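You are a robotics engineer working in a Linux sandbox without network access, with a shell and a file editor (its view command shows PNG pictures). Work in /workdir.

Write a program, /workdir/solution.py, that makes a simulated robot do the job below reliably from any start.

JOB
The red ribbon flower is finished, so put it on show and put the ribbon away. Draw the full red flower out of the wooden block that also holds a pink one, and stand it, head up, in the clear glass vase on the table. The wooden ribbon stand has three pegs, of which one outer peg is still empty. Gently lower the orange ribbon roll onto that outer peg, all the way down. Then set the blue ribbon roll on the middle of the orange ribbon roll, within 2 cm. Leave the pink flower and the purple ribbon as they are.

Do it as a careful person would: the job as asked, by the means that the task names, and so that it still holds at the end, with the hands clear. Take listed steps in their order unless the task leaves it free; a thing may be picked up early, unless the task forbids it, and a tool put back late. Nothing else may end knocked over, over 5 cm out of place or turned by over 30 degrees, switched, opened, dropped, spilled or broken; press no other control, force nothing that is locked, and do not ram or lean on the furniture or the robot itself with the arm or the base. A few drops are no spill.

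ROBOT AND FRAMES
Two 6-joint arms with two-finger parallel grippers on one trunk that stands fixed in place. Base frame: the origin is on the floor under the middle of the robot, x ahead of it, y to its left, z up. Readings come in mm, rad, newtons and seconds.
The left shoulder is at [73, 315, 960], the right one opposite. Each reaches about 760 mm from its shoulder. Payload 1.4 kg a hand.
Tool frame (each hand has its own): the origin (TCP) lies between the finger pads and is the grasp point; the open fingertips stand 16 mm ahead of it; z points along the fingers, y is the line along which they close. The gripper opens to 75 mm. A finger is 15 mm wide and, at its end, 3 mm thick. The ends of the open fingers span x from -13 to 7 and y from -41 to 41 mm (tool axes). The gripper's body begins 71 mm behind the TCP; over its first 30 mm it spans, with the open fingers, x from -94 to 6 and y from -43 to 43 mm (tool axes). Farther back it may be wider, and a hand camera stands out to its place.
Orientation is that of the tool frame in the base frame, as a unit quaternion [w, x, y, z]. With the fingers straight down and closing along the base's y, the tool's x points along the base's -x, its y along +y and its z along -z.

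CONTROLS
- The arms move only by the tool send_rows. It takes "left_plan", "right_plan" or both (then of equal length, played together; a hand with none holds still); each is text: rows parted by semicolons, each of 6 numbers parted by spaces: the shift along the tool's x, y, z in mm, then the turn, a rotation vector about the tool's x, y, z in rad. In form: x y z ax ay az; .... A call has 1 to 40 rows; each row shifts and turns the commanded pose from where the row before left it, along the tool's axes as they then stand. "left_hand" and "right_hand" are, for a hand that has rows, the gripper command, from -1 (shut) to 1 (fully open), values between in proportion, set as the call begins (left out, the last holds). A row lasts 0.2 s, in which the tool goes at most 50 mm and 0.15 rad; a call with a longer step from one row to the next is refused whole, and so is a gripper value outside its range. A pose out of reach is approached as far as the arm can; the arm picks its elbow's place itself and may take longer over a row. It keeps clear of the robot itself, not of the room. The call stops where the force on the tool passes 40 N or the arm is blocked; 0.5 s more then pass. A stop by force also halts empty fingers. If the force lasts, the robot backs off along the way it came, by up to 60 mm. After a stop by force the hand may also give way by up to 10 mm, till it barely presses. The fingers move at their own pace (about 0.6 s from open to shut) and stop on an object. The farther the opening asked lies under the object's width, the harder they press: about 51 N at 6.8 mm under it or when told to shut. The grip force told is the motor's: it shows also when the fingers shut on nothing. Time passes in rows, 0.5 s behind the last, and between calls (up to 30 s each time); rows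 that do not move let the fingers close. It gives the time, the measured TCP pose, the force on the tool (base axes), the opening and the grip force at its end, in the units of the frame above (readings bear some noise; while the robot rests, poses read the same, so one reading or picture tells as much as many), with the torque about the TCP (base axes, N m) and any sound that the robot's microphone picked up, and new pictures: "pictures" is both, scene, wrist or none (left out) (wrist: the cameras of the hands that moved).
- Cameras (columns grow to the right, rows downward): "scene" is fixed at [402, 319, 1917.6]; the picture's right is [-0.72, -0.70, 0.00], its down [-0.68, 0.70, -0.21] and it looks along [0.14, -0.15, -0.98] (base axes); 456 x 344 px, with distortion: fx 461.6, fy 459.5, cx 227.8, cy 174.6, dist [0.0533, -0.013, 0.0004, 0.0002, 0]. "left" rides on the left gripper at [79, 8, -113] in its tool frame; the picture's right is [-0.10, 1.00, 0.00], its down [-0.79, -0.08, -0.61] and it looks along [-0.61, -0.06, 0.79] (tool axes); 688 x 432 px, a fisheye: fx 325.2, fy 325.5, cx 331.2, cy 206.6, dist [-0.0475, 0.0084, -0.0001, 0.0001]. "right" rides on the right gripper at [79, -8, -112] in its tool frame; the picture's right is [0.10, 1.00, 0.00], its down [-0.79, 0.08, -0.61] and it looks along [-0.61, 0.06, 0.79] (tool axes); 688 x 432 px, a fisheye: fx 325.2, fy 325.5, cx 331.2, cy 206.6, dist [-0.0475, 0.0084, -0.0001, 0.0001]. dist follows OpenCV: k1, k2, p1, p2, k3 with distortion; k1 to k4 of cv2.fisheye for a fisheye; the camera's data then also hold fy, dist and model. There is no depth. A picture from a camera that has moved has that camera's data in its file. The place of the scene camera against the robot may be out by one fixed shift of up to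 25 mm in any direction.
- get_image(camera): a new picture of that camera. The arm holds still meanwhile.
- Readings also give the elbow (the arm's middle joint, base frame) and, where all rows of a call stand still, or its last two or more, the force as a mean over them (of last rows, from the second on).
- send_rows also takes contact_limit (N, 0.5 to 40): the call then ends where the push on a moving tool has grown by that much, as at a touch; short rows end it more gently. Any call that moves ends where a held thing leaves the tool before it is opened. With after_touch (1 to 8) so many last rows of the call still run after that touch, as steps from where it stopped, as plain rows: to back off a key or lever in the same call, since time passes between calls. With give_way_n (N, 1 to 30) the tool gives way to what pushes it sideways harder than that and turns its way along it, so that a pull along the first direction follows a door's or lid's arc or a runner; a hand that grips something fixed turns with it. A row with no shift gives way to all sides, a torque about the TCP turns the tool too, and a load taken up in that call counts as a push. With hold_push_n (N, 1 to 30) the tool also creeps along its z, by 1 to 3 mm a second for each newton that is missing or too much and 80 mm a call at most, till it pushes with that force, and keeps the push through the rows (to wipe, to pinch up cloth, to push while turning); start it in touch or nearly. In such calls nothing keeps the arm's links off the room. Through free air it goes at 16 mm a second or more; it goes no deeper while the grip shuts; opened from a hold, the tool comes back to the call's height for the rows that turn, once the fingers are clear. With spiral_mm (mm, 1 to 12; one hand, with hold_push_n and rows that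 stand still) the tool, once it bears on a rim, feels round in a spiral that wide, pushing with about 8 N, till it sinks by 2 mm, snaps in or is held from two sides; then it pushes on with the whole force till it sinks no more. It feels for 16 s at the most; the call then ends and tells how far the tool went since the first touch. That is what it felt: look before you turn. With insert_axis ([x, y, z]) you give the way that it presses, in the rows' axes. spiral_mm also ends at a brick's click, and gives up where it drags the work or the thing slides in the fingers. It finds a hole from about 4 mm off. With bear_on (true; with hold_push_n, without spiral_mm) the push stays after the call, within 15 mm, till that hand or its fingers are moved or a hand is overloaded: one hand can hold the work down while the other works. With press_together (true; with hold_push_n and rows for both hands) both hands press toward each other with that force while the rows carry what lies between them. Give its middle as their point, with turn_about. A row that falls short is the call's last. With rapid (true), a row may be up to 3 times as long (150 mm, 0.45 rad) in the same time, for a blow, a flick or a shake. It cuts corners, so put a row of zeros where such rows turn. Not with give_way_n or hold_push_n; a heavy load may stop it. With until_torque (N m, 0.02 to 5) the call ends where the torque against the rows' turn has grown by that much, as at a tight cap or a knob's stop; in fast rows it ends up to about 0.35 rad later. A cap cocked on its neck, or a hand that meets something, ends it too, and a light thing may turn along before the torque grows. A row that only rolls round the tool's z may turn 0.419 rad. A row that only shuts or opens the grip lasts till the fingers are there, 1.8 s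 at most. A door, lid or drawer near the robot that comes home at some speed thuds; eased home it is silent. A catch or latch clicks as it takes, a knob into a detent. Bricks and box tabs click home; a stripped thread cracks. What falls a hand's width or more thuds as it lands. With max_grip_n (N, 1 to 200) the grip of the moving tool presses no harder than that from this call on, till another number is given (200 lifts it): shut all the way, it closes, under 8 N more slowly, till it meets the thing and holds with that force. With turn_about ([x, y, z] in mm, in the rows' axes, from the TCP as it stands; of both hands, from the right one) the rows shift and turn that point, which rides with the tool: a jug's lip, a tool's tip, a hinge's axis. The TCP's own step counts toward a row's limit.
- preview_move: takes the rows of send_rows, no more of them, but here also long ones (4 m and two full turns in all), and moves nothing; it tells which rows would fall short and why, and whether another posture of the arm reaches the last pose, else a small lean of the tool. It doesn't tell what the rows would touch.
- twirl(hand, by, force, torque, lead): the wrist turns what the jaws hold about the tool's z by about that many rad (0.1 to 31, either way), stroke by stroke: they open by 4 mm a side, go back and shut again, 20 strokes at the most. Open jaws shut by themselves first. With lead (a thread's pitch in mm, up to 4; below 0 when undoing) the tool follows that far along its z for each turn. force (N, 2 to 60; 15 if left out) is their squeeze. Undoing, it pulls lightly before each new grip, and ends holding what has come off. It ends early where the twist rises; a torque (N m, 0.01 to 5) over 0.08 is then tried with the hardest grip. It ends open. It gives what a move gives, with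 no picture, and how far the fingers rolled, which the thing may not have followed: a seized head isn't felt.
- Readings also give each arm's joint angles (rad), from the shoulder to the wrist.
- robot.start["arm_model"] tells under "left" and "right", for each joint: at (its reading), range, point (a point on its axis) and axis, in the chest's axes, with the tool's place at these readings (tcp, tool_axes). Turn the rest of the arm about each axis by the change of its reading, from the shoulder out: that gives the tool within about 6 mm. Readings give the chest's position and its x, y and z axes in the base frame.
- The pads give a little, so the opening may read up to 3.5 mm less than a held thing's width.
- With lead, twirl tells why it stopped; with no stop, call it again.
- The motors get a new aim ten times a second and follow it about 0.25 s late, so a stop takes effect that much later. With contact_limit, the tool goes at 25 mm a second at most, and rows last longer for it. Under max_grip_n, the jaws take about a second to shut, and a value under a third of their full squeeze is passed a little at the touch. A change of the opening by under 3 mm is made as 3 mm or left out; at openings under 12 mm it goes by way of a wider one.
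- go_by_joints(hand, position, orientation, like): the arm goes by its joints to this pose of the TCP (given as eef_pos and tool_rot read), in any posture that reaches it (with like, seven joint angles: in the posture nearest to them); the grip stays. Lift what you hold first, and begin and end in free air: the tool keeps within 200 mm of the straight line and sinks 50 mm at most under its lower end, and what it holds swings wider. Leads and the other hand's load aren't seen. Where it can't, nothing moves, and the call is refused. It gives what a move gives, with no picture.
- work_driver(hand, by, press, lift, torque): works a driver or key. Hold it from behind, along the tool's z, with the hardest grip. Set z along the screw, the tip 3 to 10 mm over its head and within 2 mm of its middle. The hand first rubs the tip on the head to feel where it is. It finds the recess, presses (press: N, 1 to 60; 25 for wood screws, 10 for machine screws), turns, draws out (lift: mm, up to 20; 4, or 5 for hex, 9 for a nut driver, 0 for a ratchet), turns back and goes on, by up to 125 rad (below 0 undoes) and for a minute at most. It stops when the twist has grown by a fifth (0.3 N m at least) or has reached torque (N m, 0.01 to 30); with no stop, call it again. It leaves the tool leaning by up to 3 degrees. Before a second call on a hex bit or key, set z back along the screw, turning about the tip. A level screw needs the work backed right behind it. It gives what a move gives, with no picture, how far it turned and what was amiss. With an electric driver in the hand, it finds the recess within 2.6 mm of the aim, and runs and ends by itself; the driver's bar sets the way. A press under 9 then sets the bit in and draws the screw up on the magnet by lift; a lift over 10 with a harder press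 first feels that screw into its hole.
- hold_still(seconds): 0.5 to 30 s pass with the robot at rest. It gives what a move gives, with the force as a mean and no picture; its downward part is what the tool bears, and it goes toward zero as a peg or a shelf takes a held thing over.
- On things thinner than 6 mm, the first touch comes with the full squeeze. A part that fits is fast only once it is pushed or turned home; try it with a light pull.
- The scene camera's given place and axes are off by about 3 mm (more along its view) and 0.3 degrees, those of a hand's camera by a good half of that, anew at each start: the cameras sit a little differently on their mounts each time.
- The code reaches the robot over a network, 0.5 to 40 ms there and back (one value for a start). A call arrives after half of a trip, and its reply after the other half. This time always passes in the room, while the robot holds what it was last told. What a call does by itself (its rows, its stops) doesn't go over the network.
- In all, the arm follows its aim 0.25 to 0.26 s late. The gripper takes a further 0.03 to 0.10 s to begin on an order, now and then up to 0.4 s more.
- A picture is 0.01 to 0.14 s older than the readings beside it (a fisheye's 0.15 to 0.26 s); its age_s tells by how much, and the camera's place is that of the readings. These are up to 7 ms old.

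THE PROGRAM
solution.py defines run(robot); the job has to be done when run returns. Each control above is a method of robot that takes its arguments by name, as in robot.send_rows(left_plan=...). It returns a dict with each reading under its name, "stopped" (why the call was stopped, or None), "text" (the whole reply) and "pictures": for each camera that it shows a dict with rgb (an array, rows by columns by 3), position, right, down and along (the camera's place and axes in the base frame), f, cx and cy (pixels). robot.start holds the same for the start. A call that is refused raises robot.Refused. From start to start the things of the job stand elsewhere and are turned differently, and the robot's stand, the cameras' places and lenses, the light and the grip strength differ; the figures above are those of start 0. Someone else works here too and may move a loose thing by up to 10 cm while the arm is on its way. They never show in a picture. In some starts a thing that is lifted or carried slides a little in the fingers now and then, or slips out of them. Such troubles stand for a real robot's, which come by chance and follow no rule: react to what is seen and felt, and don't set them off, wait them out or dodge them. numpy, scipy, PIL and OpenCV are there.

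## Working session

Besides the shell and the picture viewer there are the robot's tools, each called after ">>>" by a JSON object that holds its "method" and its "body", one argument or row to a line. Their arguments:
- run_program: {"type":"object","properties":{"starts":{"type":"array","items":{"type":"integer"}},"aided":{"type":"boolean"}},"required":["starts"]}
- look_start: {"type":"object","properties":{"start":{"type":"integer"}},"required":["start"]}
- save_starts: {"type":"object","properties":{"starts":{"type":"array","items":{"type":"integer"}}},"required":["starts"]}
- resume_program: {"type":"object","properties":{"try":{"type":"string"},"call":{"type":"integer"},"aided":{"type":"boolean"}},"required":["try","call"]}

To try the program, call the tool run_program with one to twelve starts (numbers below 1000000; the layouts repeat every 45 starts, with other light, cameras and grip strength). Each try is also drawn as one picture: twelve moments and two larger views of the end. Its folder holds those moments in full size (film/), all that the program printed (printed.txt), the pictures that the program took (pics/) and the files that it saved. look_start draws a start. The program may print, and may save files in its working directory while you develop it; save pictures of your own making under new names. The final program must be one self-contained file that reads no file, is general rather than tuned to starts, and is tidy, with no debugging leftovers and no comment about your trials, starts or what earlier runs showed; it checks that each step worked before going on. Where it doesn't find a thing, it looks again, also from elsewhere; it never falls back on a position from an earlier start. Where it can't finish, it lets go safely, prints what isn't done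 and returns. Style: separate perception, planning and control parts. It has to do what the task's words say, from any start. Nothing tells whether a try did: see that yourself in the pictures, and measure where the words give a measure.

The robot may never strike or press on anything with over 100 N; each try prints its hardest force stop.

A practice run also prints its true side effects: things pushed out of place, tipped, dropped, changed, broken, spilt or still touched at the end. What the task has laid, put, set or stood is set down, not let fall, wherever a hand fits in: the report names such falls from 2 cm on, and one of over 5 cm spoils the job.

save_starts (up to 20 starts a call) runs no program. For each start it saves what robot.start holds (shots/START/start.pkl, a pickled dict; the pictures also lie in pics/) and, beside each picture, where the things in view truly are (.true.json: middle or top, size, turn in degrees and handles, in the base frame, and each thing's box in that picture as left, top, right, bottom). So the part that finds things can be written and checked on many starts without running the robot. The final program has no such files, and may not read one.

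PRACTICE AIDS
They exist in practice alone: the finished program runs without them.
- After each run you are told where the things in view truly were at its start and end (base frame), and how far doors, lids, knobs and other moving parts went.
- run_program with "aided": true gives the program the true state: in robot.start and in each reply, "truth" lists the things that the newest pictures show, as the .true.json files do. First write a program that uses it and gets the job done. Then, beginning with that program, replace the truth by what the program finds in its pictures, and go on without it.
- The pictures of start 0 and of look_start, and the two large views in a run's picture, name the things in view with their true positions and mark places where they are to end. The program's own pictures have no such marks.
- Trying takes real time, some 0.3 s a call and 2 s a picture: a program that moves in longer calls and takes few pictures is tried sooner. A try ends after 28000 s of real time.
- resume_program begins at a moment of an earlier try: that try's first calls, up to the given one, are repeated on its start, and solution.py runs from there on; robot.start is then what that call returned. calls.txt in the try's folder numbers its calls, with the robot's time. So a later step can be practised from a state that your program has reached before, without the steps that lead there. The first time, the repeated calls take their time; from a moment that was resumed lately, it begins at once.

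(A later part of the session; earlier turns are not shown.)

View /workdir/view/regrasp_692190.png

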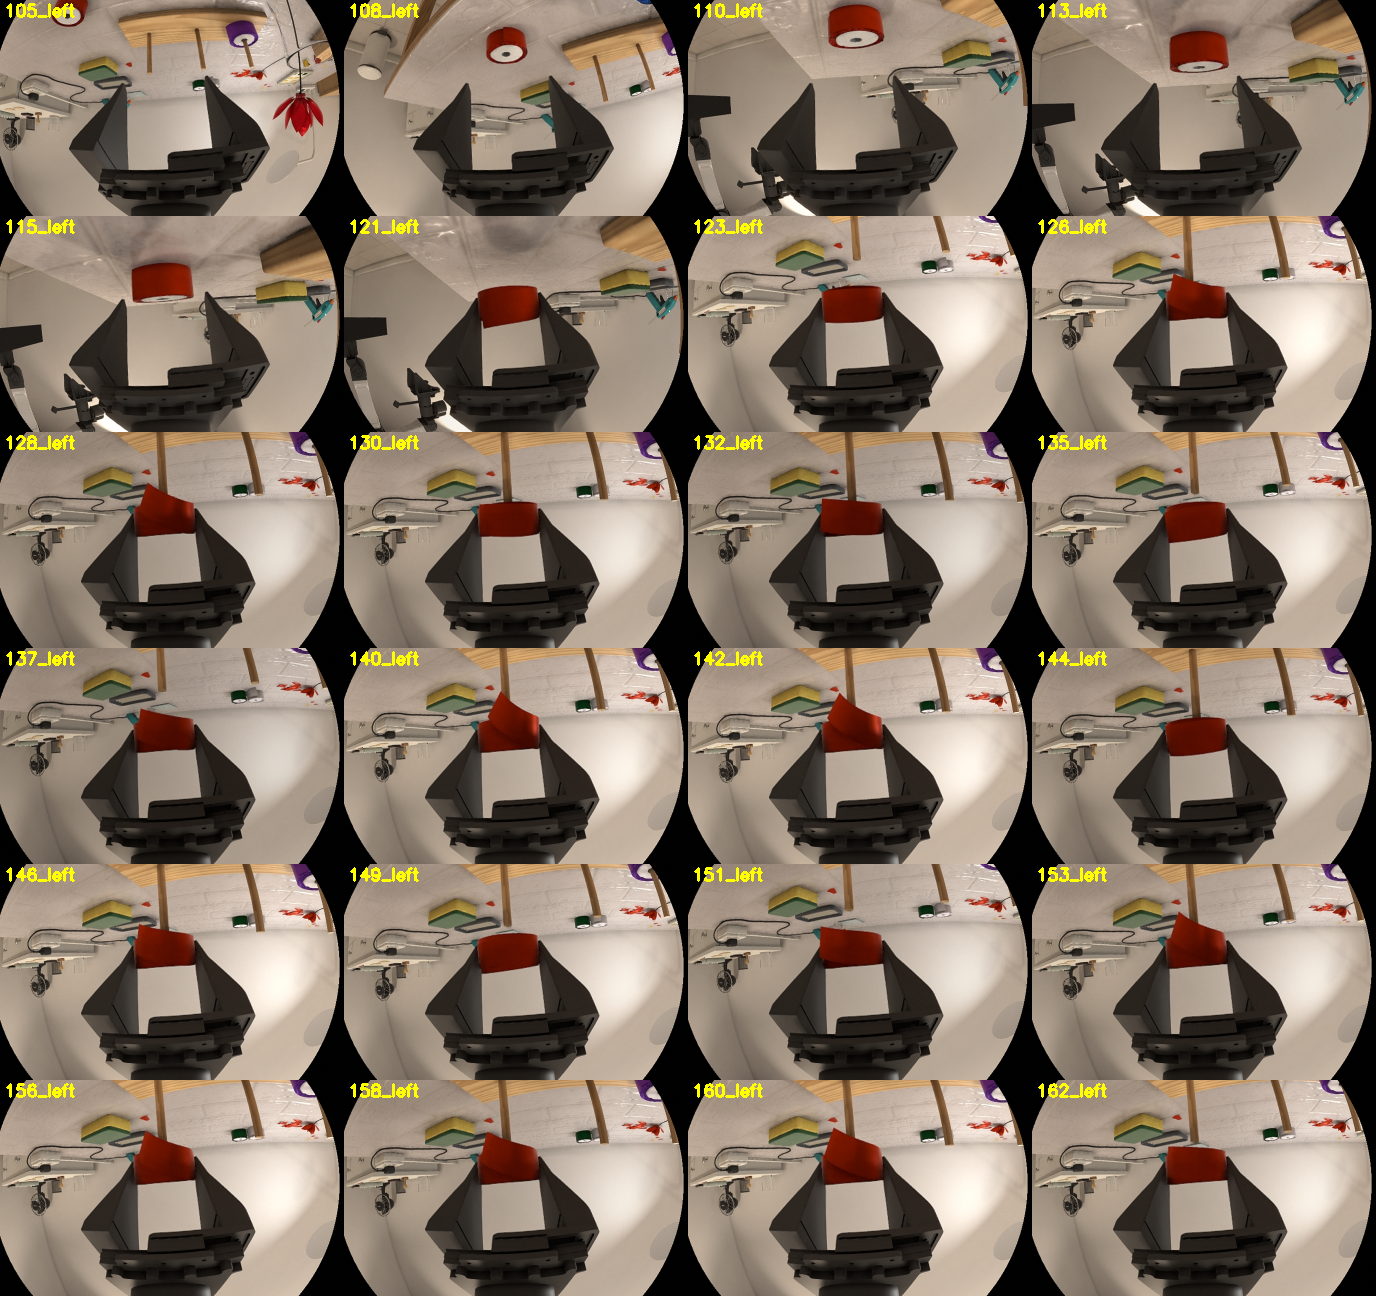

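```bash
cd /workdir && python - <<'E'
import cv2, glob, numpy as np, os
fs=[f for f in sorted(glob.glob('runs/044_start692190/pics/*.png')) if 194<=int(os.path.basename(f)[:3])<=245 and 'scene' not in f][:24]
ims=[]
for f in fs:
    im=cv2.resize(cv2.imread(f),(344,216)); cv2.putText(im,os.path.basename(f)[:-4],(4,16),0,0.55,(0,255,255),2); ims.append(im)
while len(ims)%4: ims.append(np.zeros_like(ims[0]))
cv2.imwrite('view/regrasp_692190b.png',np.vstack([np.hstack(ims[i:i+4]) for i in range(0,len(ims),4)]))
E
grep -n "not seen well" -B30 -A12 solution.py | sed -n 1,90p; grep -n "Trouble:" -B25 -A25 solution.py | sed -n 1,140p
```

```text
1507-                barred.append(azimuth)
1508-                break
1509-        else:
1510-            break
1511-    else:
1512-        raise Trouble(f"the fingers do not get round the {name} roll")
1513-    hand.grip(0, ROLL_FORCE)
1514-    grip, held = hand.pose, relative(roll, hand.pose)
1515-    if holds_roll(hand, name):
1516-        hand.nudge(UP * 55, step=8)
1517-    if not holds_roll(hand, name):
1518-        hand.grip(FULL_OPENING)
1519-        raise Trouble(f"the fingers do not hold the {name} roll")
1520-    table.take(hand, name, roll_load(tilt), grip)
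1521-    return see_held_roll(hand, hand.look(), name, Pose(held.at * [1, 0, 1], held.axes))
1522-
1523-
1524-def holds_roll(hand, name):
1525-    return abs(hand.width - 2 * ROLLS[name].radius) < 7
1526-
1527-
1528-def see_held_roll(hand, view, name, held, on_peg=False):
1529-    """The roll's pose in the tool's frame.  On the peg it cannot have gone far, even if it shows badly."""
1530-    if not holds_roll(hand, name):
1531-        raise Trouble(f"the {name} roll has slipped out of the fingers")
1532-    roll = fit_held_roll(view, name, carried(held, hand.pose), hand.pose.axes[:, 1])
1533-    if roll.support > 0.42:
1534-        return relative(roll, hand.pose)
1535-    if on_peg:
1536-        return held
1537:    raise Trouble(f"the {name} roll is not seen well in the fingers")
1538-
1539-
1540-class Threading:
1541-    """Brings a held roll down its peg, steered by pictures that show both."""
1542-
1543-    def __init__(self, table, hand, name, held):
1544-        self.table, self.hand, self.name, self.held = table, hand, name, held
1545-        self.stand = table.things["stand"]
1546-
1547-    def measure(self, spread=0):
1548-        """Look; False if the stand is not seen."""
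1549-        view = self.hand.look()
1325-        in_hole = low - (high - low) * 20 / (high - low)[2]
1326-        point = at_height(in_hole, TABLE_Z + FOOT_HEIGHT + STEM_GRIP)
1327-        return station(point, plan.azimuth, plan.tilt, STEM_AHEAD + STEM_APPROACH * share, 0, plan.swerve * share)
1328-
1329-    hand.grip(STEM_OPENING)
1330-    table.travel(hand, approach(1))
1331-    try:
1332-        hand.settle(approach(1), 4)
1333-        for share, tolerance in ((0.45, 2.5), (0.15, 1.5), (0, 1.2), (-0.14, 1.5), (-0.26, 1.5)):
1334-            stem = find_stem(hand.look(), low, high, 22 + 50 * max(share, 0))
1335-            if stem is None:
1336-                raise Trouble("the red flower's stem is not where it was")
1337-            low, high = stem
1338-            if not hand.settle(approach(share), tolerance):
1339-                raise Trouble("the fingers do not get to the stem")
1340-            if share <= 0:
1341-                hand.grip(0)
1342-                if holds_flower(hand):
1343-                    break
1344-                hand.grip(STEM_OPENING)
1345-        else:
1346-            raise Trouble("the fingers do not meet the stem")
1347-        hand.nudge(UP * (STEM_DRAW + 10), step=SLOW)
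1348-        if not holds_flower(hand):
1349-            raise Trouble("the fingers lost the stem")
1350:    except Trouble:
1351-        hand.grip(STEM_OPENING)
1352-        hand.nudge(approach(1).at - approach(0).at)
1353-        raise
1354-    table.take(hand, "red", flower_load(), approach(0))
1355-
1356-
1357-def locate_rim(table, hand, tilt):
1358-    """The middle of the vase's rim, seen from above."""
1359-    for attempt in range(3):
1360-        if attempt:
1361-            table.look_round("vase")
1362-        guess = table.things["vase"]
1363-        azimuth = plan_vase_entry(hand.arm, tilt, table.things).azimuth
1364-        view = table.look_at(hand, guess + UP * VASE_HEIGHT, 240, (45, 40, 35, 30, 27, 24), azimuth)
1365-        found = find_vase(view, guess, 130)
1366-        vase = fit_near(view, Pose(guess if found is None else found, np.eye(3)), rim_outline, 8)
1367-        if vase.support > 0.5:
1368-            vase = hand.level(view, vase, 0.025)
1369-            rim = vase.at + vase.axes[:, 2] * VASE_HEIGHT
1370-            table.things["vase"] = at_height(rim, TABLE_Z)
1371-            return rim
1372-    raise Trouble("the vase is not seen")
1373-
1374-
1375-def stand_flower(table, hand):
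--
1595-            if left < 0.8 or (left < 4 and pressed > 4):
1596-                return True
1597-            if pressed > (3.5 if -1.5 < before - PEG_TOP < 2 else 9):
1598-                break
1599-            if before < PEG_TOP - 3:
1600-                shift *= ramp(np.linalg.norm(shift), 0.7, 3)
1601-            down = min(left - 3, 6 if before > PEG_TOP - 4 else 12) if left > 6 else min(left + 0.5, 3)
1602-            self.hand.nudge(0.5 * shift - UP * down, by * 0.5 * (np.linalg.norm(by) > 0.035), 3)
1603-            self.measure()
1604-            if before - self.height > 0.75 * down:
1605-                free_lag = max(free_lag, self.hand.lag)
1606-        return False
1607-
1608-    def lift_off(self):
1609-        self.hand.nudge(UP * (PEG_TOP + HOVER + 6 - self.height + max(self.hand.lag, 0)), step=8)
1610-
1611-    def run(self, tilt):
1612-        self.come_over_peg(tilt)
1613-        try:
1614-            for offset in PEG_SEARCH:
1615-                self.line_up(offset)
1616-                if self.slide_down(offset):
1617-                    return
1618-                self.lift_off()
1619-                self.measure(8)
1620:        except Trouble:
1621-            self.lift_off()
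1622-            raise
1623-        raise Trouble(f"the {self.name} roll does not go down the peg")
1624-
1625-
1626-def rests_on_peg(view, name, stand):
1627-    expected = carried(Pose(resting_place(name), np.eye(3)), stand)
1628-    seen = fit_roll(view, name, expected, ALL_ROUND)
1629-    return seen.support > 0.35 and np.linalg.norm(seen.at - expected.at) < 7
1630-
1631-
1632-def put_roll_away(table, name):
1633-    """Bring a roll down the free outer peg, unless it is there already."""
1634-    table.look_round(name, *{"stand"} - set(table.things))
1635-    side, tilt = plan_roll(table.arms, name, table.things)
1636-    hand = table.hands[side]
1637-    table.park(but=hand)
1638-    view = locate_stand(table, hand, name, tilt)
1639-    if level_distance(table.things[name], peg_foot(table.things["stand"])) > 25:
1640-        threading = Threading(table, hand, name, pick_roll(table, hand, name, tilt))
1641-        threading.run(tilt)
1642-        hand.release(FULL_OPENING)
1643-        hand.nudge(UP * 25 - hand.pose.axes[:, 2] * 45)
1644-        view = hand.look()
1645-        see_stand(table, hand, view, name, 0)
--
1658-    """Put a roll back where it was taken from, or lay the flower on a free spot."""
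1659-    if hand.width > 0.3:
1660-        spot = plan_lay_down(hand.arm, table.things) if hand.holding == "red" else table.taken_at[hand.holding]
1661-        table.travel(hand, Pose(spot.at + UP * 50, spot.axes))
1662-        hand.touch_down(spot.at[2])
1663-        hand.release(FULL_OPENING)
1664-        hand.nudge(UP * 60)
1665-    else:
1666-        hand.release(FULL_OPENING)
1667-
1668-
1669-def free_hands(table, keep=None):
1670-    for hand in table.hands.values():
1671-        if hand.holding and (hand.holding != keep or hand.width <= 0.3):
1672-            set_down(table, hand)
1673-
1674-
1675-def succeeds(table, step, keep=None):
1676-    """Try a step afresh till it works.  Between the tries, only the thing to keep stays in the hand."""
1677-    for _ in range(TRIES):
1678-        try:
1679-            free_hands(table, keep)
1680-            step(table)
1681-            return True
1682-        except Trouble as trouble:
1683:            print("Trouble:", trouble)
1684-            for hand in table.hands.values():
1685-                if not hand.holding:
1686-                    hand.forget_offsets()
1687-    return False
1688-
1689-
1690-def run(robot):
1691-    table = Table(robot)
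1692-    succeeds(table, Table.clear_view)
1693-    if succeeds(table, show_flower, keep="red"):
```

View /workdir/view/regrasp_692190b.png

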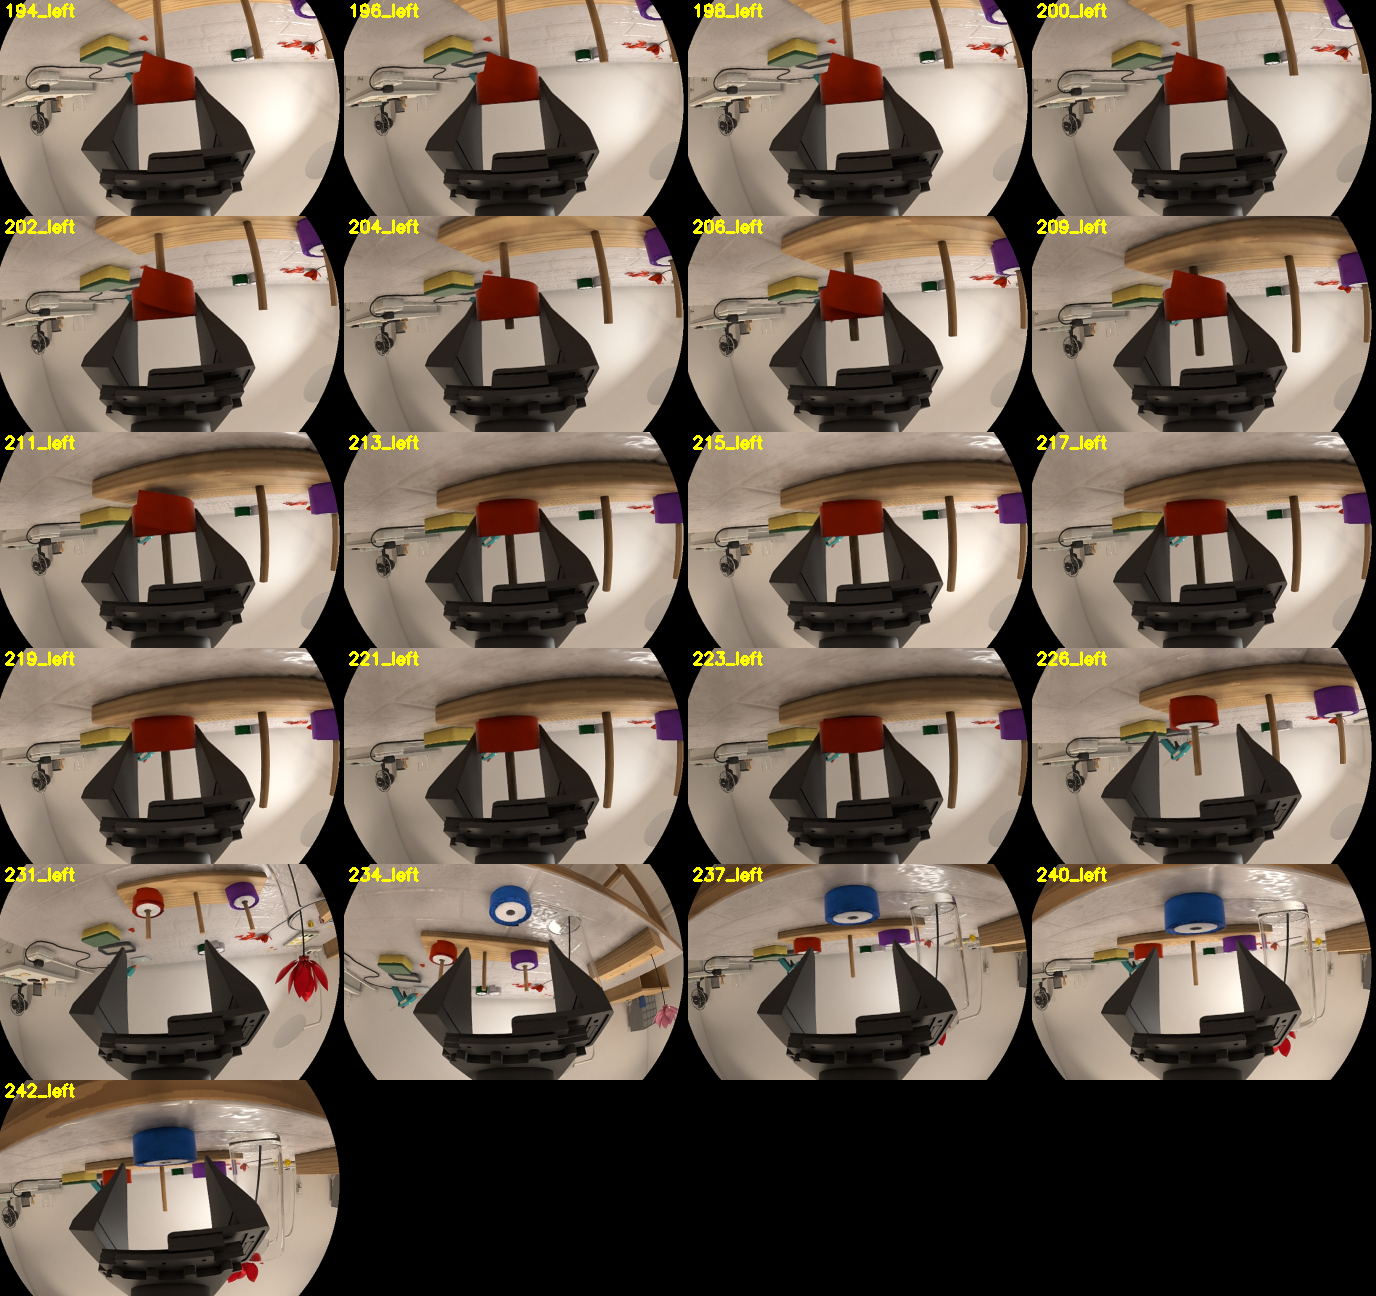

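```bash
cd /workdir && python - <<'E'
import cv2, glob, numpy as np, os
fs=[f for f in sorted(glob.glob('runs/044_start692190/pics/*.png')) if 57<=int(os.path.basename(f)[:3])<=102]
ims=[]
for f in fs:
    im=cv2.resize(cv2.imread(f),(516,324)); cv2.putText(im,os.path.basename(f)[:-4],(4,16),0,0.55,(0,255,255),2); ims.append(im)
while len(ims)%3: ims.append(np.zeros_like(ims[0]))
cv2.imwrite('view/regrasp_692190c.png',np.vstack([np.hstack(ims[i:i+3]) for i in range(0,len(ims),3)]))
E
cmp solution.py dev/final_043.py && echo same; grep -n -E "open\(|pickle|np\.load|imwrite|truth|np\.save" solution.py
```

```text
same
```

View /workdir/view/regrasp_692190c.png

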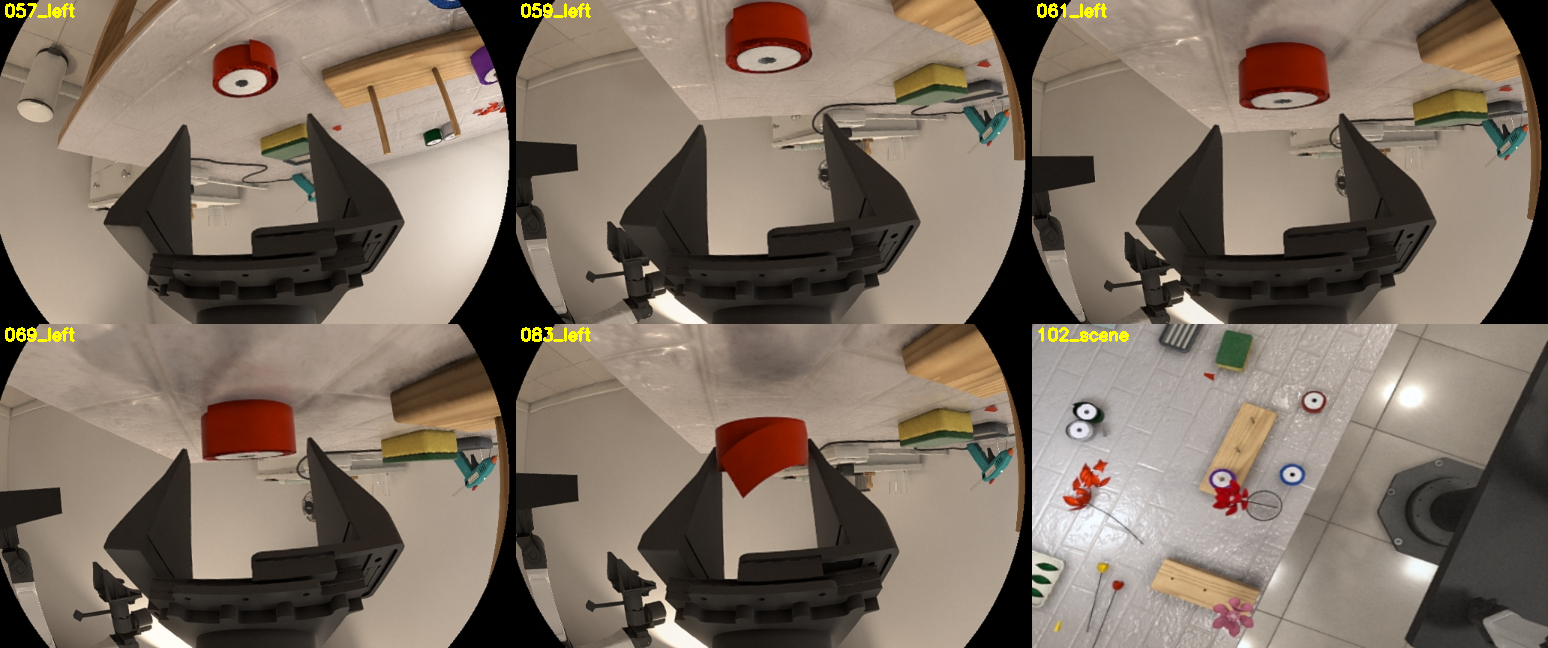

